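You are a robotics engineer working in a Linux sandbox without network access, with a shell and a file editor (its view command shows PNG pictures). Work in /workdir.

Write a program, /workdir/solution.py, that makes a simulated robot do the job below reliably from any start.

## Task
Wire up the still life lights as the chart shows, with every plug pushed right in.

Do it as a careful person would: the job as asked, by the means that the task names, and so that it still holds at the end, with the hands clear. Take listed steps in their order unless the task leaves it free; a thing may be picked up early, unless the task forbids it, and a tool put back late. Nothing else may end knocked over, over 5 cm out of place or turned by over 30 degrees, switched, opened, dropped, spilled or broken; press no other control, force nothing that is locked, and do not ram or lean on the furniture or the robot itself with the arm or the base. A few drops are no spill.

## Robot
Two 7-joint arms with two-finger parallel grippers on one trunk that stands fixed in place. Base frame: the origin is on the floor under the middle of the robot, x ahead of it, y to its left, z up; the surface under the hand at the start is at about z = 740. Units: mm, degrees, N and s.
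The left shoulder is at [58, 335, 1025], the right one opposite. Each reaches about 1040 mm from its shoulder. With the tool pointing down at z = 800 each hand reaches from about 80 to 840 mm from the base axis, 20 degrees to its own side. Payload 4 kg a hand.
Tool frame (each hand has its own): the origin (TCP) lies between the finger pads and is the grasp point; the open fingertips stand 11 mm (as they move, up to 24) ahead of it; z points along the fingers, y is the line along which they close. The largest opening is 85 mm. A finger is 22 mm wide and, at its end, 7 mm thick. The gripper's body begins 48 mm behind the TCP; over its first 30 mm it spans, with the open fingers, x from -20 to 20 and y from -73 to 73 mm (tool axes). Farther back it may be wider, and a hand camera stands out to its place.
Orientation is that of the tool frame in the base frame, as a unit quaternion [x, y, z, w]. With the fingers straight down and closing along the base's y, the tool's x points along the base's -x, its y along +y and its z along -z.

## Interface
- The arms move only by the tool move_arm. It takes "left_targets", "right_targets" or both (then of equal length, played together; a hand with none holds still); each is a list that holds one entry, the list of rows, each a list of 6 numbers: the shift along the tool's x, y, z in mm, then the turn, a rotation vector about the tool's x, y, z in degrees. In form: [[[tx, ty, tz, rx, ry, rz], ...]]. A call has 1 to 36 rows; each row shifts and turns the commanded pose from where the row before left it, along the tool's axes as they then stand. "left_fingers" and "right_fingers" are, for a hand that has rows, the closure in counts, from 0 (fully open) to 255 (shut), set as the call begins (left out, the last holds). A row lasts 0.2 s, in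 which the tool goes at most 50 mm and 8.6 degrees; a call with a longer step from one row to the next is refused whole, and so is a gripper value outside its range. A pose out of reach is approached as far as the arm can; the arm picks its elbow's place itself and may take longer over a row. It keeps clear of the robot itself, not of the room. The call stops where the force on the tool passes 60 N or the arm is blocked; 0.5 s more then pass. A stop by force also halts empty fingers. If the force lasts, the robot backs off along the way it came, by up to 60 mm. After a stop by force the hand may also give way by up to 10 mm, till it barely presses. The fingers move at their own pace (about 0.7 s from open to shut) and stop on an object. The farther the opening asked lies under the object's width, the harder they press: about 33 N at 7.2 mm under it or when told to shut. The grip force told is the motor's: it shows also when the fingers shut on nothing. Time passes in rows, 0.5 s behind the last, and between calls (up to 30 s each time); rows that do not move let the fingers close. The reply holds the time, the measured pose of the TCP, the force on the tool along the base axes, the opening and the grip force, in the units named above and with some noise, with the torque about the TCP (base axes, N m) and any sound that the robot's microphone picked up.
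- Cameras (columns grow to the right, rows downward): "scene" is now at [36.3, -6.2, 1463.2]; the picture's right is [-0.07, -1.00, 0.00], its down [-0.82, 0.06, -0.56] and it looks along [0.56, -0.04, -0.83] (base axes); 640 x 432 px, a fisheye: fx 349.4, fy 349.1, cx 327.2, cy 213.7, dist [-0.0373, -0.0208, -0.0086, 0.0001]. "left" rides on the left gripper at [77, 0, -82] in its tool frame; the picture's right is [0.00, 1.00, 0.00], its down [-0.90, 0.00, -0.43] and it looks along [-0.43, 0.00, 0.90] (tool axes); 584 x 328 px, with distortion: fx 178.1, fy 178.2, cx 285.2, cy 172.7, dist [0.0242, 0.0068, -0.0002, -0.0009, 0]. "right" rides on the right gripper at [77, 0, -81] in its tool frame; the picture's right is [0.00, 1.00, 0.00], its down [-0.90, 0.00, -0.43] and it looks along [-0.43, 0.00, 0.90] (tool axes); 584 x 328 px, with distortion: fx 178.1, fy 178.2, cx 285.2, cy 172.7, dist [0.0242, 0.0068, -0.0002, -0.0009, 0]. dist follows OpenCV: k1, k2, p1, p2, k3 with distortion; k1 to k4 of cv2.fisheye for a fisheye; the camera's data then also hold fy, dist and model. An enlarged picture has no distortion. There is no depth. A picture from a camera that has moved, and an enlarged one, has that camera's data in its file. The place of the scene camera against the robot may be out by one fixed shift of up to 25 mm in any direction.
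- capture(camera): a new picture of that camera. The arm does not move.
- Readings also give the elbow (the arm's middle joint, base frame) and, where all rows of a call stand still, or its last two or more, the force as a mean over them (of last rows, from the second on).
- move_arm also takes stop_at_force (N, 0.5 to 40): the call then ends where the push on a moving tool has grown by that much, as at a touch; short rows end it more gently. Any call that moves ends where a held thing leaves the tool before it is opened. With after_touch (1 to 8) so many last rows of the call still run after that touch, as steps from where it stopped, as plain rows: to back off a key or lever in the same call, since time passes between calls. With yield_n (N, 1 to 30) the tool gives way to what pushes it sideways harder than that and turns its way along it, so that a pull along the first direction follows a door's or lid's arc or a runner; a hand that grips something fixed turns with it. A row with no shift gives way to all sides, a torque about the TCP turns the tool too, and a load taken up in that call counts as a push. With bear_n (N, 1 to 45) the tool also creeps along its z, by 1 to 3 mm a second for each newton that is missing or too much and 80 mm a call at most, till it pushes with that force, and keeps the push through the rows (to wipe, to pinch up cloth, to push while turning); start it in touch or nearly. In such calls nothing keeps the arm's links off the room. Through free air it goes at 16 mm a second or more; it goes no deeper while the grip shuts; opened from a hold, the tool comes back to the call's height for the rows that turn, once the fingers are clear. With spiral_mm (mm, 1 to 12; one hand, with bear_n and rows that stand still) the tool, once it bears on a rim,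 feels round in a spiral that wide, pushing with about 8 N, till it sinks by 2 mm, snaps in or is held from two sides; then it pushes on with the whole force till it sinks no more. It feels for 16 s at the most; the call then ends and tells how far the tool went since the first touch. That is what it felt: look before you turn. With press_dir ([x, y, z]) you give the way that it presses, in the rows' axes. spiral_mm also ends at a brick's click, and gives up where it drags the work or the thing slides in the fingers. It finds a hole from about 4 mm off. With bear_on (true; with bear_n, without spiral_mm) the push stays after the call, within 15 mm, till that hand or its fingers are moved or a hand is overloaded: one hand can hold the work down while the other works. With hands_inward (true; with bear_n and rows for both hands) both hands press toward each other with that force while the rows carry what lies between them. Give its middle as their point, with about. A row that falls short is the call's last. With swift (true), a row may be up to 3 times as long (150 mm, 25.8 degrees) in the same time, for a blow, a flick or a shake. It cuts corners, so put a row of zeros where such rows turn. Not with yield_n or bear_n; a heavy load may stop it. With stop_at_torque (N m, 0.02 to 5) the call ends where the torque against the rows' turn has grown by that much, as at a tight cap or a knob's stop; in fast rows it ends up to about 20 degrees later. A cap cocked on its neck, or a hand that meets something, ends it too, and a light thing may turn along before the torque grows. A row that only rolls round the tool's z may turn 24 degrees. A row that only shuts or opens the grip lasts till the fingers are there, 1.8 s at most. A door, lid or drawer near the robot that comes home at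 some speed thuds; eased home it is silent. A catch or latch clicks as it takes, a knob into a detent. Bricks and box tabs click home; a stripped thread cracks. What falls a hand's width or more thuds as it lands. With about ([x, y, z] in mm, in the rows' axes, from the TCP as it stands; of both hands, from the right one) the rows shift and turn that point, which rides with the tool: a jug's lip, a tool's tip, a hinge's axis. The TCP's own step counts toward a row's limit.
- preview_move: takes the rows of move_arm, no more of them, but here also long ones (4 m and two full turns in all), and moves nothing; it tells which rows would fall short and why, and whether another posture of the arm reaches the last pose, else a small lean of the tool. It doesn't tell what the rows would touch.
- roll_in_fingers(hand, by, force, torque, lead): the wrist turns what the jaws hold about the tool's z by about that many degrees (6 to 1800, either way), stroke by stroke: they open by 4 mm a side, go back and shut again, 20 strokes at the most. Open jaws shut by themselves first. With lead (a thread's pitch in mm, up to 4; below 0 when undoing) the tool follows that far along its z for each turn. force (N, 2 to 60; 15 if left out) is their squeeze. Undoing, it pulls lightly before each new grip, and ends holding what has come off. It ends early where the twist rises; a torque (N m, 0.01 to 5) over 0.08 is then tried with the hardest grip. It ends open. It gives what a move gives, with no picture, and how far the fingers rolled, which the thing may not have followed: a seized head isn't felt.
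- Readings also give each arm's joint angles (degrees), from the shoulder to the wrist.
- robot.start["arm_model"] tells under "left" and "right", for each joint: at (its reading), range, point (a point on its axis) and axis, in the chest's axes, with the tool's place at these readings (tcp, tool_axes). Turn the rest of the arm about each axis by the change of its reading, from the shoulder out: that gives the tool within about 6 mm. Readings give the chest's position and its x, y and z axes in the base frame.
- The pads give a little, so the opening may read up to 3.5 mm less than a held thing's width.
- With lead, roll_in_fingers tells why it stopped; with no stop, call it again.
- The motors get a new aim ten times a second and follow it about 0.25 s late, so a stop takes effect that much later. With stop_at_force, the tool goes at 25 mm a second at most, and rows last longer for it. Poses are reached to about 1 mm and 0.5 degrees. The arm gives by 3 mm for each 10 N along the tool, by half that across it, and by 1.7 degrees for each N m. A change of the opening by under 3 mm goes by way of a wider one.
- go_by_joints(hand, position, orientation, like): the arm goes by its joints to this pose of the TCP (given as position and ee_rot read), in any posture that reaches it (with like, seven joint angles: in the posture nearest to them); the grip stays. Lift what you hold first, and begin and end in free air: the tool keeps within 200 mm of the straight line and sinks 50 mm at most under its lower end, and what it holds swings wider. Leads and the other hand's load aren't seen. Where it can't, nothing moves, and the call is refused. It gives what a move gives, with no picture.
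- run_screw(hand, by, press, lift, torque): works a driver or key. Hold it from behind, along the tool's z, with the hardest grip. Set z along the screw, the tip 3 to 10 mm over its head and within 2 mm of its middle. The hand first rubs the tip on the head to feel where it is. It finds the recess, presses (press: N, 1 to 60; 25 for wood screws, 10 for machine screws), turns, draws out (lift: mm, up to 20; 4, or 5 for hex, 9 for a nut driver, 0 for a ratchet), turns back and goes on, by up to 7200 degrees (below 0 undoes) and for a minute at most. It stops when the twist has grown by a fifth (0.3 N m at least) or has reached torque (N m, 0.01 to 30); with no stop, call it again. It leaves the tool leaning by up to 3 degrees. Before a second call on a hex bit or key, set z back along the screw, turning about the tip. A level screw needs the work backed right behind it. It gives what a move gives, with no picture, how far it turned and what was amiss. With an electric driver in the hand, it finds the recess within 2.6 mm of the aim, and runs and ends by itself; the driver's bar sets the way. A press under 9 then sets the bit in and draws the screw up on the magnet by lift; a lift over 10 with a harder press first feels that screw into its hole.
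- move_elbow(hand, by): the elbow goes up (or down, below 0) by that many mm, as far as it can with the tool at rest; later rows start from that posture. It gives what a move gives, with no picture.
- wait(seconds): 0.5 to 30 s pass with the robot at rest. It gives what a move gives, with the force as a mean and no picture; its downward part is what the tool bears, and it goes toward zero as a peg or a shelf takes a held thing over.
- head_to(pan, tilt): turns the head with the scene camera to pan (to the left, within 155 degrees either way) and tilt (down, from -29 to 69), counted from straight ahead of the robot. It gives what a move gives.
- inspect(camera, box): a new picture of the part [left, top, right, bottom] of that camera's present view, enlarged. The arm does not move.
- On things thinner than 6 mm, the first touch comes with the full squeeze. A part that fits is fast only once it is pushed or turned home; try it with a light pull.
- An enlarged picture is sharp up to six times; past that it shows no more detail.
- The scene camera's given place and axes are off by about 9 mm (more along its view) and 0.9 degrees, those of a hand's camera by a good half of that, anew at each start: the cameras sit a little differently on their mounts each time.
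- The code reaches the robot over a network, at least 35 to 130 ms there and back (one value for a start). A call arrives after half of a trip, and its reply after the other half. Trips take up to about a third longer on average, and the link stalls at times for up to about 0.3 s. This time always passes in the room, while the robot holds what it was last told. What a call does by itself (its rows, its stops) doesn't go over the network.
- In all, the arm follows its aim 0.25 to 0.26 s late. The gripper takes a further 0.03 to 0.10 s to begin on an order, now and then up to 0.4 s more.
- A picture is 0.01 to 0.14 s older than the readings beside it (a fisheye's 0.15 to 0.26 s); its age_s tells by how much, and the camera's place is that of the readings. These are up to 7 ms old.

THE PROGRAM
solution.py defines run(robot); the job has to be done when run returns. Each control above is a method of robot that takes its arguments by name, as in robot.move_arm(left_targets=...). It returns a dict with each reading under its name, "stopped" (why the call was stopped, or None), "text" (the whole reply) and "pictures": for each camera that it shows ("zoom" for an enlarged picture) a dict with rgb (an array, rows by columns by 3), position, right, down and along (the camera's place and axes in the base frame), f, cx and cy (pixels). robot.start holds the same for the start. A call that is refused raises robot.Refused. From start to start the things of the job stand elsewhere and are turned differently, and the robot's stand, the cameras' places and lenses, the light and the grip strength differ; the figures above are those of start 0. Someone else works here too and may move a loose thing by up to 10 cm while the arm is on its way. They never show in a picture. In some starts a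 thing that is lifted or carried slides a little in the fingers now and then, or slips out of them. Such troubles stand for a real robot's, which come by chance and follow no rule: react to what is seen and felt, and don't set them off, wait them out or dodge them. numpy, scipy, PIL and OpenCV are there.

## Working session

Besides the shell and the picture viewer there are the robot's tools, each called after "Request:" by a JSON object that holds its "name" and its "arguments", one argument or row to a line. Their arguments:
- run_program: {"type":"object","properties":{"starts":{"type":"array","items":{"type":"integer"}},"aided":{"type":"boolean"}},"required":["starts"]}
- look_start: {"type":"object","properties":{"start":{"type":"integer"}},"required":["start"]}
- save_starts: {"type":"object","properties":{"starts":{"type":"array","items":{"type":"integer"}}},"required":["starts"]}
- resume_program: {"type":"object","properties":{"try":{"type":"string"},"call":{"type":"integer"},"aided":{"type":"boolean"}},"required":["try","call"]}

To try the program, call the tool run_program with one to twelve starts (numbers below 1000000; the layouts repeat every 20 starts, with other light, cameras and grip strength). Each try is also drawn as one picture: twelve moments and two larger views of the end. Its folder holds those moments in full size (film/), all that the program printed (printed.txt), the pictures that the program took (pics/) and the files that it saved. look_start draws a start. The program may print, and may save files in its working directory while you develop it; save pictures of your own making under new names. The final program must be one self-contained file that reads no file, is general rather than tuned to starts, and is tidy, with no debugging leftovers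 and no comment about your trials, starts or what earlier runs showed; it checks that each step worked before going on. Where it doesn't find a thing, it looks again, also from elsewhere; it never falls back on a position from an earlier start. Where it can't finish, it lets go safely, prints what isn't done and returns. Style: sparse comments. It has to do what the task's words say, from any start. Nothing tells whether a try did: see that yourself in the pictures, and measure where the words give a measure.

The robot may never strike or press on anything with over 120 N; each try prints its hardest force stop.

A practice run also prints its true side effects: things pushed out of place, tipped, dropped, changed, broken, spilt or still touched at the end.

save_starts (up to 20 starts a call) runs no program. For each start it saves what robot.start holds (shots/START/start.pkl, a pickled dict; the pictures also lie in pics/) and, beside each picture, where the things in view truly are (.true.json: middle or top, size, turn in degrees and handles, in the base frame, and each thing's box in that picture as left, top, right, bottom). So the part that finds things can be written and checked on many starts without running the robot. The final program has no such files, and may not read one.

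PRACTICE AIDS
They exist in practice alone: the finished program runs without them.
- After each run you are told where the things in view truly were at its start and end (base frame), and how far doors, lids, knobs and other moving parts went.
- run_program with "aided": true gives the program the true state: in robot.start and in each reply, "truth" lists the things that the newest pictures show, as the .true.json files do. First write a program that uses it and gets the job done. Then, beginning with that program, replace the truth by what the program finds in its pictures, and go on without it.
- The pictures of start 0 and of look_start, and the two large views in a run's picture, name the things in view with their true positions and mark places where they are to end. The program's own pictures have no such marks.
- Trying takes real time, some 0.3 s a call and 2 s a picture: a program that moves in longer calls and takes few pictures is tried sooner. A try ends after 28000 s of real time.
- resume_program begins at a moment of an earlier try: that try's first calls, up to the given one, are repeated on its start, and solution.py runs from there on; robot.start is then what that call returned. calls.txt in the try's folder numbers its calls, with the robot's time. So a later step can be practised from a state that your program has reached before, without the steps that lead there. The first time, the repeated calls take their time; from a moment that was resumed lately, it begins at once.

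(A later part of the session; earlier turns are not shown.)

Request:
{"name": "run_program", "arguments": {
  "starts": [260,261,262,263,264,265,266,267,268,269],
  "aided": false
}}

```text
start 260: the program ran to its end; ended at 701 s after 409 calls; force stops 0; side effects: none; picture: runs/040_start260/film.png
truly, at the start (base frame, mm): green lead middle [513.0, 130.0, 742.0]; green plug middle [584.0, 214.0, 746.0], turned -54.0 degrees; green plug middle [613.0, 173.0, 746.0], turned -48.0 degrees; white lead middle [497.0, 35.0, 744.0]; white plug middle [609.0, 33.0, 746.0], turned -100.0 degrees; white plug middle [595.0, -14.0, 746.0], turned -106.0 degrees; black lead middle [488.0, -139.0, 742.0]; black plug middle [570.0, -65.0, 746.0], turned -61.0 degrees; black plug middle [594.0, -109.0, 746.0], turned -61.0 degrees; yellow lead middle [425.0, -266.0, 740.0]; yellow plug middle [528.0, -230.0, 746.0], turned -84.0 degrees; yellow plug middle [533.0, -278.0, 746.0], turned -84.0 degrees; blue spotlight middle [750.0, -185.0, 807.0], turned -90.0 degrees; battery pack middle [735.0, 190.0, 782.0], turned -90.0 degrees
truly, at the end (base frame, mm): green lead middle [569.0, -155.0, 758.0]; green plug middle [666.0, -26.0, 780.0], turned -92.0 degrees; green plug middle [672.0, -289.0, 780.0], turned -91.0 degrees; white lead middle [561.0, -125.0, 755.0]; white plug middle [663.0, -76.0, 780.0], turned -93.0 degrees; white plug middle [672.0, -180.0, 780.0], turned -90.0 degrees; black lead middle [563.0, 133.0, 757.0]; black plug middle [672.0, 190.0, 780.0], turned -90.0 degrees; black plug middle [671.0, 74.0, 780.0], turned -93.0 degrees; yellow lead middle [574.0, 186.0, 771.0]; yellow plug middle [668.0, 24.0, 780.0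], turned -94.0 degrees; yellow plug middle [658.0, 313.0, 780.0], turned 91.0 degrees
8 of 8 plugs are in.

start 261: the program ran to its end; ended at 688 s after 413 calls; force stops 0; side effects: none; picture: runs/040_start261/film.png
truly, at the start (base frame, mm): green lead middle [415.0, 307.0, 742.0]; green plug middle [513.0, 358.0, 746.0], turned -75.0 degrees; green plug middle [525.0, 310.0, 746.0], turned -75.0 degrees; white lead middle [435.0, 129.0, 742.0]; white plug middle [531.0, 182.0, 746.0], turned -74.0 degrees; white plug middle [545.0, 134.0, 746.0], turned -74.0 degrees; black lead middle [456.0, -105.0, 742.0]; black plug middle [559.0, -72.0, 746.0], turned -85.0 degrees; black plug middle [564.0, -121.0, 746.0], turned -84.0 degrees; yellow lead middle [386.0, -188.0, 741.0]; yellow plug middle [490.0, -135.0, 746.0], turned -71.0 degrees; yellow plug middle [494.0, -189.0, 746.0], turned -78.0 degrees; battery pack middle [672.0, 230.0, 782.0], turned -99.0 degrees; red spotlight middle [695.0, 349.0, 807.0], turned -90.0 degrees; blue spotlight middle [699.0, -119.0, 807.0], turned -88.0 degrees; cream spotlight middle [698.0, -230.0, 807.0], turned -93.0 degrees
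truly, at the end (base frame, mm): green lead middle [520.0, -96.0, 758.0]; green plug middle [623.0, 25.0, 780.0], turned -90.0 degrees; green plug middle [620.0, -226.0, 780.0], turned -93.0 degrees; white lead middle [515.0, -71.0, 755.0]; white plug middle [623.0, -25.0, 780.0], turned -90.0 degrees; white plug middle [621.0, -116.0, 780.0], turned -88.0 degrees; black lead middle [539.0, 218.0, 766.0]; black plug middle [623.0, 125.0, 780.0], turned -90.0 degrees; black plug middle [610.0, 240.0, 780.0], turned -99.0 degrees; yellow lead middle [531.0, 235.0, 771.0]; yellow plug middle [623.0, 75.0, 780.0], turned -90.0 degrees; yellow plug middle [620.0, 357.0, 780.0], turned 89.0 degrees
8 of 8 plugs are in.

start 262: the program ran to its end; ended at 710 s after 425 calls; force stops 0; side effects: none; picture: runs/040_start262/film.png
truly, at the start (base frame, mm): green lead middle [430.0, 171.0, 742.0]; green plug middle [526.0, 223.0, 746.0], turned -75.0 degrees; green plug middle [540.0, 175.0, 746.0], turned -75.0 degrees; white lead middle [437.0, 4.0, 744.0]; white plug middle [548.0, -3.0, 746.0], turned -109.0 degrees; white plug middle [532.0, -49.0, 747.0], turned -108.0 degrees; black lead middle [452.0, -83.0, 742.0]; black plug middle [560.0, -104.0, 746.0], turned -114.0 degrees; black plug middle [539.0, -150.0, 746.0], turned -114.0 degrees; yellow lead middle [409.0, -251.0, 742.0]; yellow plug middle [519.0, -252.0, 746.0], turned -104.0 degrees; yellow plug middle [507.0, -301.0, 746.0], turned -104.0 degrees; battery pack middle [685.0, 140.0, 782.0], turned -90.0 degrees; red spotlight middle [683.0, 251.0, 807.0], turned -88.0 degrees; lamp dimmer middle [677.0, -58.0, 777.0], turned -95.0 degrees; cream spotlight middle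 [699.0, -340.0, 807.0], turned -90.0 degrees
truly, at the end (base frame, mm): green lead middle [515.0, -208.0, 758.0]; green plug middle [616.0, -81.0, 780.0], turned -92.0 degrees; green plug middle [622.0, -338.0, 780.0], turned -91.0 degrees; white lead middle [526.0, -221.0, 773.0]; white plug middle [622.0, -228.0, 780.0], turned 89.0 degrees; white plug middle [614.0, -131.0, 780.0], turned -93.0 degrees; black lead middle [514.0, 81.0, 755.0]; black plug middle [622.0, 141.0, 780.0], turned -91.0 degrees; black plug middle [621.0, 19.0, 780.0], turned -93.0 degrees; yellow lead middle [519.0, 114.0, 758.0]; yellow plug middle [610.0, 257.0, 780.0], turned -89.0 degrees; yellow plug middle [619.0, -31.0, 780.0], turned -93.0 degrees
8 of 8 plugs are in.

start 263: the program ran to its end; ended at 699 s after 424 calls; force stops 0; side effects: none; picture: runs/040_start263/film.png
truly, at the start (base frame, mm): green lead middle [381.0, 323.0, 742.0]; green plug middle [473.0, 382.0, 746.0], turned -71.0 degrees; green plug middle [490.0, 335.0, 746.0], turned -71.0 degrees; white lead middle [372.0, 125.0, 742.0]; white plug middle [480.0, 105.0, 746.0], turned -113.0 degrees; white plug middle [460.0, 59.0, 746.0], turned -113.0 degrees; black lead middle [362.0, -89.0, 743.0]; black plug middle [464.0, -43.0, 746.0], turned -78.0 degrees; black plug middle [473.0, -96.0, 746.0], turned -79.0 degrees; yellow lead middle [365.0, -211.0, 743.0]; yellow plug middle [473.0, -192.0, 746.0], turned -95.0 degrees; yellow plug middle [472.0, -246.0, 746.0], turned -95.0 degrees; battery pack middle [585.0, 240.0, 782.0], turned -90.0 degrees; red spotlight middle [591.0, 359.0, 807.0], turned -88.0 degrees; lamp dimmer middle [585.0, 50.0, 777.0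], turned -90.0 degrees; blue spotlight middle [600.0, -127.0, 807.0], turned -89.0 degrees
truly, at the end (base frame, mm): green lead middle [422.0, -106.0, 759.0]; green plug middle [522.0, 25.0, 780.0], turned -88.0 degrees; green plug middle [522.0, -239.0, 780.0], turned -91.0 degrees; white lead middle [415.0, -73.0, 756.0]; white plug middle [522.0, -25.0, 780.0], turned -90.0 degrees; white plug middle [522.0, -123.0, 780.0], turned -89.0 degrees; black lead middle [442.0, 206.0, 763.0]; black plug middle [522.0, 125.0, 779.0], turned -91.0 degrees; black plug middle [522.0, 240.0, 780.0], turned -89.0 degrees; yellow lead middle [424.0, 219.0, 759.0]; yellow plug middle [517.0, 364.0, 780.0], turned -88.0 degrees; yellow plug middle [522.0, 75.0, 780.0], turned -91.0 degrees
8 of 8 plugs are in.

start 264: the program ran to its end; ended at 776 s after 479 calls; force stops 0; side effects: none; picture: runs/040_start264/film.png
truly, at the start (base frame, mm): green lead middle [440.0, 275.0, 742.0]; green plug middle [548.0, 252.0, 746.0], turned -115.0 degrees; green plug middle [526.0, 207.0, 746.0], turned -115.0 degrees; white lead middle [447.0, 45.0, 743.0]; white plug middle [521.0, 126.0, 746.0], turned -55.0 degrees; white plug middle [550.0, 85.0, 746.0], turned -56.0 degrees; black lead middle [460.0, -75.0, 743.0]; black plug middle [568.0, -100.0, 746.0], turned -117.0 degrees; black plug middle [546.0, -144.0, 746.0], turned -116.0 degrees; yellow lead middle [433.0, -184.0, 744.0]; yellow plug middle [539.0, -214.0, 746.0], turned -118.0 degrees; yellow plug middle [517.0, -257.0, 746.0], turned -118.0 degrees; battery pack middle [676.0, 179.0, 782.0], turned -89.0 degrees; red spotlight middle [696.0, 303.0, 807.0], turned -90.0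 degrees; blue spotlight middle [700.0, -184.0, 807.0], turned -90.0 degrees; cream spotlight middle [696.0, -289.0, 807.0], turned -90.0 degrees
truly, at the end (base frame, mm): green lead middle [527.0, -176.0, 768.0]; green plug middle [618.0, -288.0, 780.0], turned 90.0 degrees; green plug middle [623.0, -23.0, 780.0], turned -90.0 degrees; white lead middle [514.0, -128.0, 756.0]; white plug middle [622.0, -73.0, 779.0], turned -90.0 degrees; white plug middle [623.0, -180.0, 780.0], turned -90.0 degrees; black lead middle [533.0, 148.0, 763.0]; black plug middle [623.0, 77.0, 780.0], turned -90.0 degrees; black plug middle [613.0, 178.0, 780.0], turned -89.0 degrees; yellow lead middle [525.0, 169.0, 760.0]; yellow plug middle [622.0, 310.0, 780.0], turned -90.0 degrees; yellow plug middle [623.0, 27.0, 780.0], turned -91.0 degrees
Looking again: the black plug did not snap into IN.
8 of 8 plugs are in.

start 265: the program ran to its end; ended at 734 s after 444 calls; force stops 0; side effects: none; picture: runs/040_start265/film.png
truly, at the start (base frame, mm): green lead middle [361.0, 335.0, 742.0]; green plug middle [471.0, 328.0, 746.0], turned -106.0 degrees; green plug middle [457.0, 280.0, 746.0], turned -106.0 degrees; white lead middle [340.0, 85.0, 742.0]; white plug middle [450.0, 87.0, 746.0], turned -102.0 degrees; white plug middle [439.0, 39.0, 746.0], turned -102.0 degrees; black lead middle [322.0, -93.0, 742.0]; black plug middle [410.0, -26.0, 746.0], turned -66.0 degrees; black plug middle [430.0, -72.0, 746.0], turned -66.0 degrees; yellow lead middle [306.0, -243.0, 742.0]; yellow plug middle [400.0, -187.0, 746.0], turned -73.0 degrees; yellow plug middle [415.0, -234.0, 746.0], turned -73.0 degrees; blue spotlight middle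 [599.0, -127.0, 807.0], turned -91.0 degrees; battery pack middle [567.0, 236.0, 782.0], turned -96.0 degrees; cream spotlight middle [599.0, -240.0, 807.0], turned -90.0 degrees; lamp dimmer middle [572.0, 51.0, 777.0], turned -84.0 degrees
truly, at the end (base frame, mm): green lead middle [430.0, -126.0, 768.0]; green plug middle [521.0, -240.0, 780.0], turned 89.0 degrees; green plug middle [523.0, 30.0, 780.0], turned -90.0 degrees; white lead middle [415.0, -74.0, 757.0]; white plug middle [523.0, -20.0, 780.0], turned -90.0 degrees; white plug middle [522.0, -121.0, 780.0], turned -90.0 degrees; black lead middle [409.0, 214.0, 774.0]; black plug middle [522.0, 130.0, 780.0], turned -89.0 degrees; black plug middle [504.0, 243.0, 780.0], turned 84.0 degrees; yellow lead middle [435.0, 237.0, 773.0]; yellow plug middle [522.0, 80.0, 780.0], turned -89.0 degrees; yellow plug middle [522.0, 360.0, 780.0], turned 90.0 degrees
8 of 8 plugs are in.

start 266: the program ran to its end; ended at 684 s after 396 calls; force stops 0; side effects: none; picture: runs/040_start266/film.png
truly, at the start (base frame, mm): green lead middle [464.0, 260.0, 742.0]; green plug middle [556.0, 320.0, 746.0], turned -70.0 degrees; green plug middle [573.0, 273.0, 746.0], turned -70.0 degrees; white lead middle [480.0, 98.0, 742.0]; white plug middle [587.0, 124.0, 746.0], turned -90.0 degrees; white plug middle [587.0, 74.0, 746.0], turned -90.0 degrees; black lead middle [499.0, -102.0, 743.0]; black plug middle [582.0, -29.0, 746.0], turned -64.0 degrees; black plug middle [604.0, -74.0, 746.0], turned -63.0 degrees; yellow lead middle [488.0, -224.0, 743.0]; yellow plug middle [599.0, -218.0, 746.0], turned -98.0 degrees; yellow plug middle [589.0, -267.0, 746.0], turned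 -101.0 degrees; battery pack middle [719.0, 231.0, 782.0], turned -84.0 degrees; red spotlight middle [746.0, 353.0, 807.0], turned -90.0 degrees; lamp dimmer middle [735.0, 50.0, 777.0], turned -90.0 degrees; blue spotlight middle [749.0, -128.0, 807.0], turned -87.0 degrees
truly, at the end (base frame, mm): green lead middle [572.0, -105.0, 758.0]; green plug middle [672.0, 25.0, 780.0], turned -89.0 degrees; green plug middle [672.0, -239.0, 780.0], turned -91.0 degrees; white lead middle [565.0, -77.0, 756.0]; white plug middle [672.0, -25.0, 780.0], turned -90.0 degrees; white plug middle [671.0, -127.0, 780.0], turned -87.0 degrees; black lead middle [559.0, 184.0, 779.0]; black plug middle [672.0, 125.0, 780.0], turned -90.0 degrees; black plug middle [656.0, 225.0, 780.0], turned 96.0 degrees; yellow lead middle [585.0, 235.0, 775.0]; yellow plug middle [672.0, 75.0, 780.0], turned -90.0 degrees; yellow plug middle [672.0, 359.0, 780.0], turned 92.0 degrees
8 of 8 plugs are in.

start 267: the program ran to its end; ended at 717 s after 433 calls; force stops 0; side effects: none; picture: runs/040_start267/film.png
truly, at the start (base frame, mm): green lead middle [430.0, 265.0, 742.0]; green plug middle [525.0, 321.0, 746.0], turned -73.0 degrees; green plug middle [540.0, 273.0, 746.0], turned -73.0 degrees; white lead middle [375.0, 76.0, 744.0]; white plug middle [471.0, 130.0, 746.0], turned -74.0 degrees; white plug middle [484.0, 82.0, 746.0], turned -74.0 degrees; black lead middle [356.0, -47.0, 743.0]; black plug middle [464.0, -33.0, 746.0], turned -97.0 degrees; black plug middle [462.0, -84.0, 747.0], turned -99.0 degrees; yellow lead middle [375.0, -129.0, 743.0]; yellow plug middle [477.0, -173.0, 746.0], turned -125.0 degrees; yellow plug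 middle [447.0, -214.0, 746.0], turned -127.0 degrees; battery pack middle [617.0, 181.0, 782.0], turned -83.0 degrees; blue spotlight middle [649.0, -183.0, 807.0], turned -89.0 degrees; red spotlight middle [644.0, 304.0, 807.0], turned -89.0 degrees; cream spotlight middle [649.0, -290.0, 807.0], turned -90.0 degrees
truly, at the end (base frame, mm): green lead middle [468.0, -154.0, 762.0]; green plug middle [572.0, -26.0, 780.0], turned -89.0 degrees; green plug middle [572.0, -290.0, 780.0], turned -90.0 degrees; white lead middle [478.0, -165.0, 773.0]; white plug middle [572.0, -180.0, 779.0], turned 93.0 degrees; white plug middle [572.0, -76.0, 780.0], turned -90.0 degrees; black lead middle [479.0, 141.0, 763.0]; black plug middle [572.0, 74.0, 780.0], turned -90.0 degrees; black plug middle [554.0, 173.0, 780.0], turned -83.0 degrees; yellow lead middle [474.0, 166.0, 762.0]; yellow plug middle [570.0, 309.0, 780.0], turned -89.0 degrees; yellow plug middle [572.0, 24.0, 780.0], turned -91.0 degrees
8 of 8 plugs are in.

start 268: the program ran to its end; ended at 706 s after 407 calls; force stops 0; side effects: none; picture: runs/040_start268/film.png
truly, at the start (base frame, mm): green lead middle [247.0, 162.0, 732.0]; green plug middle [339.0, 211.0, 746.0], turned -69.0 degrees; green plug middle [365.0, 159.0, 746.0], turned -88.0 degrees; white lead middle [357.0, 123.0, 742.0]; white plug middle [468.0, 108.0, 746.0], turned -110.0 degrees; white plug middle [450.0, 62.0, 746.0], turned -115.0 degrees; black lead middle [308.0, -87.0, 742.0]; black plug middle [418.0, -91.0, 746.0], turned -105.0 degrees; black plug middle [405.0, -139.0, 746.0], turned -105.0 degrees; yellow lead middle [361.0, -251.0, 742.0]; yellow plug middle [468.0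, -223.0, 746.0], turned -89.0 degrees; yellow plug middle [469.0, -273.0, 746.0], turned -89.0 degrees; battery pack middle [566.0, 135.0, 782.0], turned -87.0 degrees; lamp dimmer middle [564.0, -46.0, 777.0], turned -92.0 degrees; red spotlight middle [596.0, 253.0, 807.0], turned -90.0 degrees; cream spotlight middle [599.0, -340.0, 807.0], turned -90.0 degrees
truly, at the end (base frame, mm): green lead middle [422.0, -205.0, 759.0]; green plug middle [521.0, -70.0, 780.0], turned -90.0 degrees; green plug middle [522.0, -340.0, 780.0], turned -90.0 degrees; white lead middle [413.0, -176.0, 755.0]; white plug middle [520.0, -119.0, 779.0], turned -91.0 degrees; white plug middle [522.0, -230.0, 780.0], turned -91.0 degrees; black lead middle [429.0, 101.0, 764.0]; black plug middle [522.0, 30.0, 779.0], turned -91.0 degrees; black plug middle [503.0, 131.0, 780.0], turned -87.0 degrees; yellow lead middle [424.0, 120.0, 762.0]; yellow plug middle [522.0, 260.0, 780.0], turned -89.0 degrees; yellow plug middle [521.0, -20.0, 780.0], turned -91.0 degrees
8 of 8 plugs are in.

start 269: the program ran to its end; ended at 688 s after 410 calls; force stops 0; side effects: none; picture: runs/040_start269/film.png
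truly, at the start (base frame, mm): green lead middle [436.0, 103.0, 742.0]; green plug middle [535.0, 150.0, 746.0], turned -77.0 degrees; green plug middle [546.0, 101.0, 746.0], turned -77.0 degrees; white lead middle [382.0, 21.0, 744.0]; white plug middle [477.0, 88.0, 746.0], turned -72.0 degrees; white plug middle [485.0, 29.0, 746.0], turned -68.0 degrees; black lead middle [399.0, -120.0, 744.0]; black plug middle [509.0, -145.0, 746.0], turned -110.0 degrees; black plug middle [483.0, -188.0, 746.0], turned -118.0 degrees; yellow lead middle [292.0, -276.0, 731.0]; yellow plug middle [393.0, -236.0, 746.0], turned -82.0 degrees; yellow plug middle [400.0, -283.0, 747.0], turned -81.0 degrees; blue spotlight middle [650.0, -234.0, 807.0], turned -90.0 degrees; cream spotlight middle [649.0, -340.0, 807.0], turned -90.0 degrees; red spotlight middle [644.0, 259.0, 807.0], turned -85.0 degrees; battery pack middle [635.0, 140.0, 782.0], turned -90.0 degrees
truly, at the end (base frame, mm): green lead middle [468.0, -213.0, 755.0]; green plug middle [567.0, -80.0, 780.0], turned -91.0 degrees; green plug middle [572.0, -339.0, 780.0], turned -91.0 degrees; white lead middle [473.0, -219.0, 775.0]; white plug middle [572.0, -230.0, 780.0], turned 91.0 degrees; white plug middle [564.0, -130.0, 780.0], turned -93.0 degrees; black lead middle [463.0, 80.0, 757.0]; black plug middle [572.0, 140.0, 780.0], turned -89.0 degrees; black plug middle [571.0, 20.0, 780.0], turned -92.0 degrees; yellow lead middle [480.0, 132.0, 771.0]; yellow plug middle [569.0, -30.0, 780.0], turned -93.0 degrees; yellow plug middle [570.0, 260.0, 780.0], turned 95.0 degrees
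8 of 8 plugs are in.
```

Request:
{"name": "run_program", "arguments": {
  "starts": [270,271,272,273,274,275,276,277,278,279],
  "aided": false
}}

```text
start 270: the program ran to its end; ended at 711 s after 404 calls; force stops 0; side effects: none; picture: runs/041_start270/film.png
truly, at the start (base frame, mm): green lead middle [341.0, 118.0, 742.0]; green plug middle [425.0, 185.0, 746.0], turned -64.0 degrees; green plug middle [448.0, 141.0, 746.0], turned -65.0 degrees; white lead middle [355.0, -29.0, 743.0]; white plug middle [462.0, -6.0, 746.0], turned -90.0 degrees; white plug middle [463.0, -57.0, 746.0], turned -90.0 degrees; black lead middle [366.0, -236.0, 743.0]; black plug middle [454.0, -170.0, 746.0], turned -64.0 degrees; black plug middle [475.0, -214.0, 746.0], turned -63.0 degrees; yellow lead middle [327.0, -328.0, 742.0]; yellow plug middle [429.0, -291.0, 747.0], turned -86.0 degrees; yellow plug middle [437.0, -340.0, 746.0], turned -83.0 degrees; blue spotlight middle [600.0, -234.0, 807.0], turned -90.0 degrees; battery pack middle [560.0, 133.0, 782.0], turned -90.0 degrees; cream spotlight middle [599.0, -340.0, 807.0], turned -90.0 degrees; red spotlight middle [589.0, 255.0, 807.0], turned -95.0 degrees
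truly, at the end (base frame, mm): green lead middle [418.0, -204.0, 761.0]; green plug middle [523.0, -79.0, 780.0], turned -89.0 degrees; green plug middle [522.0, -339.0, 780.0], turned -91.0 degrees; white lead middle [428.0, -217.0, 773.0]; white plug middle [522.0, -230.0, 780.0], turned 89.0 degrees; white plug middle [523.0, -129.0, 780.0], turned -90.0 degrees; black lead middle [406.0, 100.0, 778.0]; black plug middle [523.0, 21.0, 780.0], turned -90.0 degrees; black plug middle [497.0, 133.0, 780.0], turned 90.0 degrees; yellow lead middle [428.0, 122.0, 755.0]; yellow plug middle [515.0, 268.0, 780.0], turned -95.0 degrees; yellow plug middle [523.0, -29.0, 780.0], turned -91.0 degrees
8 of 8 plugs are in.

start 271: the program ran to its end; ended at 678 s after 406 calls; force stops 0; side effects: none; picture: runs/041_start271/film.png
truly, at the start (base frame, mm): green lead middle [314.0, 202.0, 739.0]; green plug middle [420.0, 175.0, 746.0], turned -117.0 degrees; green plug middle [398.0, 132.0, 746.0], turned -117.0 degrees; white lead middle [371.0, -115.0, 744.0]; white plug middle [443.0, -36.0, 746.0], turned -57.0 degrees; white plug middle [482.0, -80.0, 746.0], turned -61.0 degrees; black lead middle [400.0, -216.0, 742.0]; black plug middle [510.0, -216.0, 746.0], turned -103.0 degrees; black plug middle [498.0, -265.0, 746.0], turned -103.0 degrees; yellow lead middle [315.0, -319.0, 737.0]; yellow plug middle [424.0, -309.0, 746.0], turned -94.0 degrees; yellow plug middle [420.0, -353.0, 746.0], turned -99.0 degrees; blue spotlight middle [650.0, -284.0, 807.0], turned -90.0 degrees; cream spotlight middle [649.0, -390.0, 807.0], turned -90.0 degrees; battery pack middle [626.0, 88.0, 782.0], turned -85.0 degrees; lamp dimmer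 middle [635.0, -100.0, 777.0], turned -90.0 degrees
truly, at the end (base frame, mm): green lead middle [473.0, -256.0, 758.0]; green plug middle [573.0, -124.0, 780.0], turned -90.0 degrees; green plug middle [572.0, -390.0, 780.0], turned -90.0 degrees; white lead middle [465.0, -225.0, 756.0]; white plug middle [573.0, -174.0, 780.0], turned -90.0 degrees; white plug middle [572.0, -280.0, 780.0], turned -90.0 degrees; black lead middle [459.0, 25.0, 757.0]; black plug middle [563.0, 83.0, 780.0], turned -85.0 degrees; black plug middle [573.0, -24.0, 780.0], turned -90.0 degrees; yellow lead middle [479.0, 88.0, 772.0]; yellow plug middle [562.0, 217.0, 780.0], turned -85.0 degrees; yellow plug middle [573.0, -74.0, 780.0], turned 90.0 degrees
8 of 8 plugs are in.

start 272: the program ran to its end; ended at 873 s after 539 calls; force stops 0; side effects: none; picture: runs/041_start272/film.png
truly, at the start (base frame, mm): green lead middle [509.0, 416.0, 742.0]; green plug middle [608.0, 369.0, 746.0], turned -128.0 degrees; green plug middle [577.0, 330.0, 746.0], turned -128.0 degrees; white lead middle [521.0, 199.0, 742.0]; white plug middle [630.0, 185.0, 746.0], turned -110.0 degrees; white plug middle [612.0, 138.0, 746.0], turned -110.0 degrees; black lead middle [480.0, 23.0, 742.0]; black plug middle [585.0, 59.0, 746.0], turned -84.0 degrees; black plug middle [590.0, 10.0, 746.0], turned -84.0 degrees; yellow lead middle [531.0, -201.0, 742.0]; yellow plug middle [641.0, -202.0, 746.0], turned -104.0 degrees; yellow plug middle [629.0, -250.0, 746.0], turned -104.0 degrees; cream spotlight middle [748.0, -244.0, 807.0], turned -92.0 degrees; blue spotlight middle [750.0, -135.0, 807.0], turned -90.0 degrees; battery pack middle [722.0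, 237.0, 782.0], turned -87.0 degrees; red spotlight middle [743.0, 365.0, 807.0], turned -87.0 degrees
truly, at the end (base frame, mm): green lead middle [582.0, -129.0, 774.0]; green plug middle [671.0, -241.0, 780.0], turned 88.0 degrees; green plug middle [673.0, 26.0, 780.0], turned -90.0 degrees; white lead middle [566.0, -96.0, 774.0]; white plug middle [672.0, -130.0, 780.0], turned 90.0 degrees; white plug middle [672.0, -24.0, 779.0], turned -90.0 degrees; black lead middle [610.0, 222.0, 774.0]; black plug middle [672.0, 126.0, 780.0], turned -90.0 degrees; black plug middle [671.0, 237.0, 780.0], turned -88.0 degrees; yellow lead middle [583.0, 238.0, 772.0]; yellow plug middle [673.0, 76.0, 780.0], turned -90.0 degrees; yellow plug middle [669.0, 369.0, 780.0], turned 93.0 degrees
Looking again: the black lead did not come up freely.
Looking again: the black plug is not squarely in the fingers.
Looking again: the black plug is not squarely in the fingers.
Looking again: the black lead did not come up freely.
8 of 8 plugs are in.

start 273: the program ran to its end; ended at 775 s after 454 calls; force stops 0; side effects: none; picture: runs/041_start273/film.png
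truly, at the start (base frame, mm): green lead middle [341.0, 220.0, 742.0]; green plug middle [447.0, 253.0, 746.0], turned -86.0 degrees; green plug middle [450.0, 203.0, 746.0], turned -87.0 degrees; white lead middle [318.0, 162.0, 744.0]; white plug middle [427.0, 146.0, 747.0], turned -111.0 degrees; white plug middle [409.0, 99.0, 746.0], turned -109.0 degrees; black lead middle [348.0, 2.0, 742.0]; black plug middle [454.0, -28.0, 746.0], turned -119.0 degrees; black plug middle [430.0, -72.0, 746.0], turned -119.0 degrees; yellow lead middle [322.0, -178.0, 742.0]; yellow plug middle [432.0, -180.0, 746.0], turned -104.0 degrees; yellow plug middle [420.0, -228.0, 746.0], turned -104.0 degrees; blue spotlight middle [600.0, -134.0, 807.0], turned -90.0 degrees; cream spotlight middle [599.0, -240.0, 807.0], turned -90.0 degrees; lamp dimmer middle [585.0, 50.0, 777.0], turned -90.0 degrees; battery pack middle [565.0, 222.0, 782.0], turned -89.0 degrees
truly, at the end (base frame, mm): green lead middle [423.0, -105.0, 758.0]; green plug middle [523.0, 25.0, 780.0], turned -90.0 degrees; green plug middle [522.0, -240.0, 780.0], turned -89.0 degrees; white lead middle [416.0, -78.0, 755.0]; white plug middle [522.0, -25.0, 779.0], turned -89.0 degrees; white plug middle [522.0, -131.0, 780.0], turned -90.0 degrees; black lead middle [407.0, 185.0, 778.0]; black plug middle [523.0, 125.0, 780.0], turned -90.0 degrees; black plug middle [502.0, 221.0, 780.0], turned 91.0 degrees; yellow lead middle [430.0, 231.0, 777.0]; yellow plug middle [523.0, 75.0, 780.0], turned -90.0 degrees; yellow plug middle [515.0, 349.0, 780.0], turned 92.0 degrees
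8 of 8 plugs are in.

start 274: the program ran to its end; ended at 757 s after 456 calls; force stops 0; side effects: none; picture: runs/041_start274/film.png
truly, at the start (base frame, mm): green lead middle [517.0, 116.0, 744.0]; green plug middle [624.0, 144.0, 746.0], turned -89.0 degrees; green plug middle [625.0, 94.0, 746.0], turned -89.0 degrees; white lead middle [461.0, -3.0, 743.0]; white plug middle [570.0, 8.0, 747.0], turned -99.0 degrees; white plug middle [564.0, -42.0, 746.0], turned -97.0 degrees; black lead middle [503.0, -95.0, 744.0]; black plug middle [623.0, -103.0, 746.0], turned -105.0 degrees; black plug middle [611.0, -151.0, 746.0], turned -105.0 degrees; yellow lead middle [404.0, -195.0, 735.0]; yellow plug middle [512.0, -184.0, 746.0], turned -98.0 degrees; yellow plug middle [506.0, -232.0, 746.0], turned -97.0 degrees; blue spotlight middle [750.0, -234.0, 807.0], turned -90.0 degrees; cream spotlight middle [749.0, -340.0, 807.0], turned -90.0 degrees; lamp dimmer middle [720.0, -53.0, 777.0], turned -86.0 degrees; battery pack middle [719.0, 126.0, 782.0], turned -88.0 degrees
truly, at the end (base frame, mm): green lead middle [569.0, -205.0, 766.0]; green plug middle [672.0, -340.0, 780.0], turned 90.0 degrees; green plug middle [673.0, -75.0, 780.0], turned 91.0 degrees; white lead middle [578.0, -214.0, 774.0]; white plug middle [672.0, -230.0, 780.0], turned 91.0 degrees; white plug middle [672.0, -125.0, 779.0], turned -90.0 degrees; black lead middle [547.0, 63.0, 756.0]; black plug middle [655.0, 124.0, 780.0], turned -88.0 degrees; black plug middle [672.0, 25.0, 780.0], turned -88.0 degrees; yellow lead middle [575.0, 118.0, 763.0]; yellow plug middle [672.0, 260.0, 780.0], turned -90.0 degrees; yellow plug middle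 [673.0, -24.0, 780.0], turned -90.0 degrees
Looking again: the green plug did not snap into 2.
8 of 8 plugs are in.

start 275: the program ran to its end; ended at 748 s after 446 calls; force stops 0; side effects: none; picture: runs/041_start275/film.png
truly, at the start (base frame, mm): green lead middle [308.0, 279.0, 742.0]; green plug middle [407.0, 328.0, 746.0], turned -77.0 degrees; green plug middle [418.0, 279.0, 746.0], turned -77.0 degrees; white lead middle [315.0, 27.0, 742.0]; white plug middle [422.0, 52.0, 746.0], turned -91.0 degrees; white plug middle [423.0, 2.0, 746.0], turned -90.0 degrees; black lead middle [310.0, -48.0, 744.0]; black plug middle [414.0, -103.0, 746.0], turned -131.0 degrees; black plug middle [370.0, -129.0, 746.0], turned -123.0 degrees; yellow lead middle [315.0, -300.0, 742.0]; yellow plug middle [392.0, -221.0, 746.0], turned -58.0 degrees; yellow plug middle [418.0, -263.0, 746.0], turned -58.0 degrees; cream spotlight middle [549.0, -290.0, 807.0], turned -90.0 degrees; blue spotlight middle [550.0, -184.0, 807.0], turned -90.0 degrees; battery pack middle [516.0, 188.0, 782.0], turned -90.0 degrees; red spotlight middle [546.0, 303.0, 807.0], turned -90.0 degrees
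truly, at the end (base frame, mm): green lead middle [369.0, -155.0, 758.0]; green plug middle [467.0, -28.0, 779.0], turned -91.0 degrees; green plug middle [472.0, -289.0, 780.0], turned -91.0 degrees; white lead middle [361.0, -130.0, 755.0]; white plug middle [465.0, -77.0, 780.0], turned -93.0 degrees; white plug middle [472.0, -179.0, 780.0], turned -90.0 degrees; black lead middle [354.0, 127.0, 757.0]; black plug middle [453.0, 188.0, 780.0], turned -90.0 degrees; black plug middle [471.0, 72.0, 780.0], turned -92.0 degrees; yellow lead middle [382.0, 187.0, 773.0]; yellow plug middle [471.0, 310.0, 780.0], turned -90.0 degrees; yellow plug middle [469.0, 23.0, 780.0], turned 87.0 degrees
8 of 8 plugs are in.

start 276: the program ran to its end; ended at 697 s after 423 calls; force stops 0; side effects: none; picture: runs/041_start276/film.png
truly, at the start (base frame, mm): green lead middle [368.0, 341.0, 739.0]; green plug middle [476.0, 320.0, 746.0], turned -113.0 degrees; green plug middle [457.0, 276.0, 746.0], turned -113.0 degrees; white lead middle [413.0, 158.0, 742.0]; white plug middle [522.0, 173.0, 746.0], turned -96.0 degrees; white plug middle [518.0, 123.0, 747.0], turned -93.0 degrees; black lead middle [458.0, 71.0, 743.0]; black plug middle [568.0, 65.0, 746.0], turned -105.0 degrees; black plug middle [554.0, 16.0, 746.0], turned -106.0 degrees; yellow lead middle [473.0, -290.0, 742.0]; yellow plug middle [540.0, -203.0, 746.0], turned -51.0 degrees; yellow plug middle [572.0, -242.0, 746.0], turned -51.0 degrees; battery pack middle [675.0, 230.0, 782.0], turned -82.0 degrees; red spotlight middle [696.0, 353.0, 807.0], turned -90.0 degrees; lamp dimmer middle [685.0, 50.0, 777.0], turned -90.0 degrees; blue spotlight middle [698.0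, -114.0, 807.0], turned -94.0 degrees
truly, at the end (base frame, mm): green lead middle [529.0, -127.0, 768.0]; green plug middle [622.0, -239.0, 780.0], turned 90.0 degrees; green plug middle [623.0, 25.0, 780.0], turned -90.0 degrees; white lead middle [514.0, -60.0, 756.0]; white plug middle [623.0, -25.0, 780.0], turned -90.0 degrees; white plug middle [620.0, -105.0, 779.0], turned -93.0 degrees; black lead middle [510.0, 166.0, 756.0]; black plug middle [612.0, 222.0, 780.0], turned -82.0 degrees; black plug middle [623.0, 125.0, 780.0], turned -90.0 degrees; yellow lead middle [526.0, 216.0, 762.0]; yellow plug middle [622.0, 75.0, 779.0], turned 90.0 degrees; yellow plug middle [622.0, 359.0, 780.0], turned 91.0 degrees
8 of 8 plugs are in.

start 277: the program ran to its end; ended at 724 s after 422 calls; force stops 0; side effects: none; picture: runs/041_start277/film.png
truly, at the start (base frame, mm): green lead middle [511.0, 239.0, 744.0]; green plug middle [586.0, 317.0, 747.0], turned -59.0 degrees; green plug middle [617.0, 275.0, 746.0], turned -57.0 degrees; white lead middle [499.0, 240.0, 744.0]; white plug middle [602.0, 199.0, 747.0], turned -125.0 degrees; white plug middle [571.0, 156.0, 747.0], turned -128.0 degrees; black lead middle [474.0, 15.0, 742.0]; black plug middle [582.0, 34.0, 746.0], turned -93.0 degrees; black plug middle [580.0, -16.0, 746.0], turned -93.0 degrees; yellow lead middle [502.0, -273.0, 742.0]; yellow plug middle [596.0, -216.0, 746.0], turned -72.0 degrees; yellow plug middle [611.0, -263.0, 746.0], turned -72.0 degrees; battery pack middle [732.0, 232.0, 782.0], turned -89.0 degrees; red spotlight middle [746.0, 353.0, 807.0], turned -90.0 degrees; lamp dimmer middle [725.0, 53.0, 777.0], turned -95.0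 degrees; blue spotlight middle [750.0, -135.0, 807.0], turned -90.0 degrees
truly, at the end (base frame, mm): green lead middle [581.0, -130.0, 773.0]; green plug middle [672.0, 25.0, 779.0], turned 90.0 degrees; green plug middle [672.0, -239.0, 780.0], turned -91.0 degrees; white lead middle [565.0, -97.0, 773.0]; white plug middle [672.0, -131.0, 779.0], turned 92.0 degrees; white plug middle [672.0, -25.0, 780.0], turned -91.0 degrees; black lead middle [565.0, 193.0, 778.0]; black plug middle [672.0, 125.0, 780.0], turned -90.0 degrees; black plug middle [669.0, 231.0, 780.0], turned 91.0 degrees; yellow lead middle [585.0, 238.0, 775.0]; yellow plug middle [672.0, 359.0, 780.0], turned -89.0 degrees; yellow plug middle [673.0, 75.0, 780.0], turned 90.0 degrees
8 of 8 plugs are in.

start 278: the program ran to its end; ended at 687 s after 398 calls; force stops 0; side effects: none; picture: runs/041_start278/film.png
truly, at the start (base frame, mm): green lead middle [423.0, 219.0, 742.0]; green plug middle [525.0, 177.0, 746.0], turned -126.0 degrees; green plug middle [496.0, 137.0, 746.0], turned -126.0 degrees; white lead middle [423.0, -59.0, 744.0]; white plug middle [528.0, -22.0, 746.0], turned -82.0 degrees; white plug middle [534.0, -74.0, 747.0], turned -87.0 degrees; black lead middle [440.0, -152.0, 744.0]; black plug middle [549.0, -108.0, 746.0], turned -83.0 degrees; black plug middle [543.0, -166.0, 746.0], turned -81.0 degrees; yellow lead middle [448.0, -293.0, 743.0]; yellow plug middle [539.0, -251.0, 746.0], turned -79.0 degrees; yellow plug middle [565.0, -290.0, 746.0], turned -78.0 degrees; battery pack middle [663.0, 84.0, 782.0], turned -93.0 degrees; cream spotlight middle [699.0, -390.0, 807.0], turned -90.0 degrees; red spotlight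 middle [682.0, 201.0, 807.0], turned -91.0 degrees; blue spotlight middle [696.0, -266.0, 807.0], turned -88.0 degrees
truly, at the end (base frame, mm): green lead middle [528.0, -273.0, 793.0]; green plug middle [622.0, -390.0, 780.0], turned 90.0 degrees; green plug middle [622.0, -125.0, 780.0], turned -89.0 degrees; white lead middle [527.0, -255.0, 779.0]; white plug middle [618.0, -264.0, 780.0], turned 93.0 degrees; white plug middle [622.0, -175.0, 780.0], turned -89.0 degrees; black lead middle [503.0, 28.0, 755.0]; black plug middle [600.0, 89.0, 780.0], turned -93.0 degrees; black plug middle [622.0, -25.0, 779.0], turned -89.0 degrees; yellow lead middle [519.0, 65.0, 761.0]; yellow plug middle [608.0, 209.0, 780.0], turned -91.0 degrees; yellow plug middle [622.0, -74.0, 780.0], turned -90.0 degrees
8 of 8 plugs are in.

start 279: the program ran to its end; ended at 735 s after 440 calls; force stops 0; side effects: none; picture: runs/041_start279/film.png
truly, at the start (base frame, mm): green lead middle [373.0, 122.0, 742.0]; green plug middle [482.0, 103.0, 746.0], turned -113.0 degrees; green plug middle [462.0, 57.0, 746.0], turned -113.0 degrees; white lead middle [364.0, -113.0, 743.0]; white plug middle [458.0, -55.0, 746.0], turned -72.0 degrees; white plug middle [473.0, -103.0, 746.0], turned -72.0 degrees; black lead middle [346.0, -204.0, 743.0]; black plug middle [457.0, -196.0, 747.0], turned -96.0 degrees; black plug middle [447.0, -243.0, 746.0], turned -98.0 degrees; yellow lead middle [281.0, -379.0, 741.0]; yellow plug middle [375.0, -321.0, 746.0], turned -71.0 degrees; yellow plug middle [391.0, -368.0, 746.0], turned -71.0 degrees; battery pack middle [585.0, 90.0, 782.0], turned -90.0 degrees; red spotlight middle [596.0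, 203.0, 807.0], turned -90.0 degrees; lamp dimmer middle [572.0, -96.0, 777.0], turned -91.0 degrees; blue spotlight middle [597.0, -271.0, 807.0], turned -94.0 degrees
truly, at the end (base frame, mm): green lead middle [416.0, -249.0, 760.0]; green plug middle [517.0, -118.0, 780.0], turned -92.0 degrees; green plug middle [521.0, -383.0, 780.0], turned -88.0 degrees; white lead middle [423.0, -247.0, 773.0]; white plug middle [520.0, -261.0, 780.0], turned 87.0 degrees; white plug middle [514.0, -168.0, 780.0], turned -93.0 degrees; black lead middle [414.0, 35.0, 758.0]; black plug middle [521.0, -18.0, 779.0], turned 89.0 degrees; black plug middle [522.0, 91.0, 780.0], turned 90.0 degrees; yellow lead middle [424.0, 71.0, 761.0]; yellow plug middle [519.0, -68.0, 780.0], turned 87.0 degrees; yellow plug middle [522.0, 210.0, 780.0], turned 90.0 degrees
Looking again: the green plug did not snap into 2.
8 of 8 plugs are in.
```

```bash
cd /workdir; cmp solution.py final_040.py && echo same; ls runs/041_start272 runs/041_start272/film; grep -il "thud" -r runs/040_start* runs/041_start* --include=*.txt --include=*.json | head; head -3 runs/041_start272/calls.txt; for d in runs/040_start* runs/041_start*; do grep -H "Looking\|Not done" $d/printed.txt; done; ls runs/041_start272/pics | grep png | awk -F_ '$1>=270 && $1<=400' | tr '\n' ' '
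```

```text
same
runs/041_start272:
calls.txt
film
film.png
pics
printed.txt
solution.py

runs/041_start272/film:
00_0s.png
01_42s.png
02_68s.png
03_114s.png
04_167s.png
05_211s.png
06_295s.png
07_370s.png
08_512s.png
09_704s.png
10_782s.png
11_873s.png
1 0.1 s capture
2 0.1 s capture
3 4.3 s go_by_joints
runs/040_start264/printed.txt:Looking again: the black plug did not snap into IN.
runs/041_start272/printed.txt:Looking again: the black lead did not come up freely.
runs/041_start272/printed.txt:Looking again: the black plug is not squarely in the fingers.
runs/041_start272/printed.txt:Looking again: the black plug is not squarely in the fingers.
runs/041_start272/printed.txt:Looking again: the black lead did not come up freely.
runs/041_start274/printed.txt:Looking again: the green plug did not snap into 2.
runs/041_start279/printed.txt:Looking again: the green plug did not snap into 2.
270_zoom.png 275_zoom.png 277_zoom.png 294_zoom.png 298_zoom.png 309_zoom.png 310_zoom.png 311_zoom.png 316_zoom.png 318_zoom.png 333_zoom.png 334_zoom.png 335_zoom.png 340_zoom.png 342_zoom.png 352_zoom.png 353_zoom.png 354_zoom.png 359_zoom.png 361_zoom.png 371_zoom.png 372_zoom.png 373_zoom.png 378_zoom.png 380_zoom.png 394_zoom.png 395_zoom.png 396_zoom.png 
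```

View /workdir/runs/041_start272/film.png

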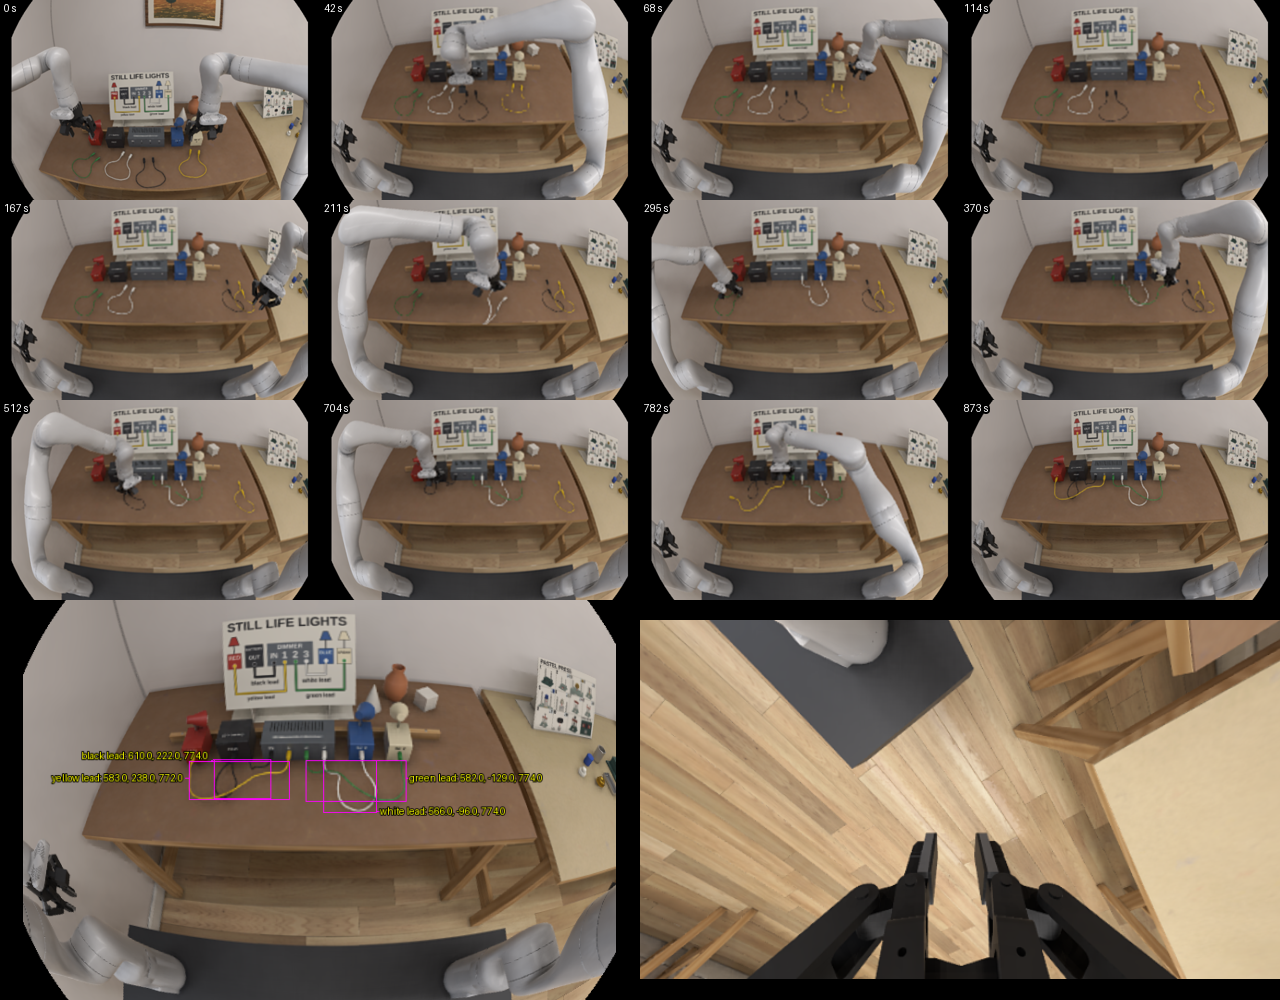

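```bash
cd /workdir && cmp solution.py final_040.py && echo same && python - <<'EOF'
import cv2,numpy as np
ims=[]
for n in (316,318,340,342,359,361,378,380):
    im=cv2.imread(f'runs/041_start272/pics/{n}_zoom.png'); im=cv2.resize(im,(520,292))
    cv2.putText(im,str(n),(8,24),0,0.8,(255,255,255),2); ims.append(im)
cv2.imwrite('tmp/a.png',np.vstack([np.hstack(ims[i:i+2]) for i in range(0,8,2)]))
EOF
```

```text
same
```

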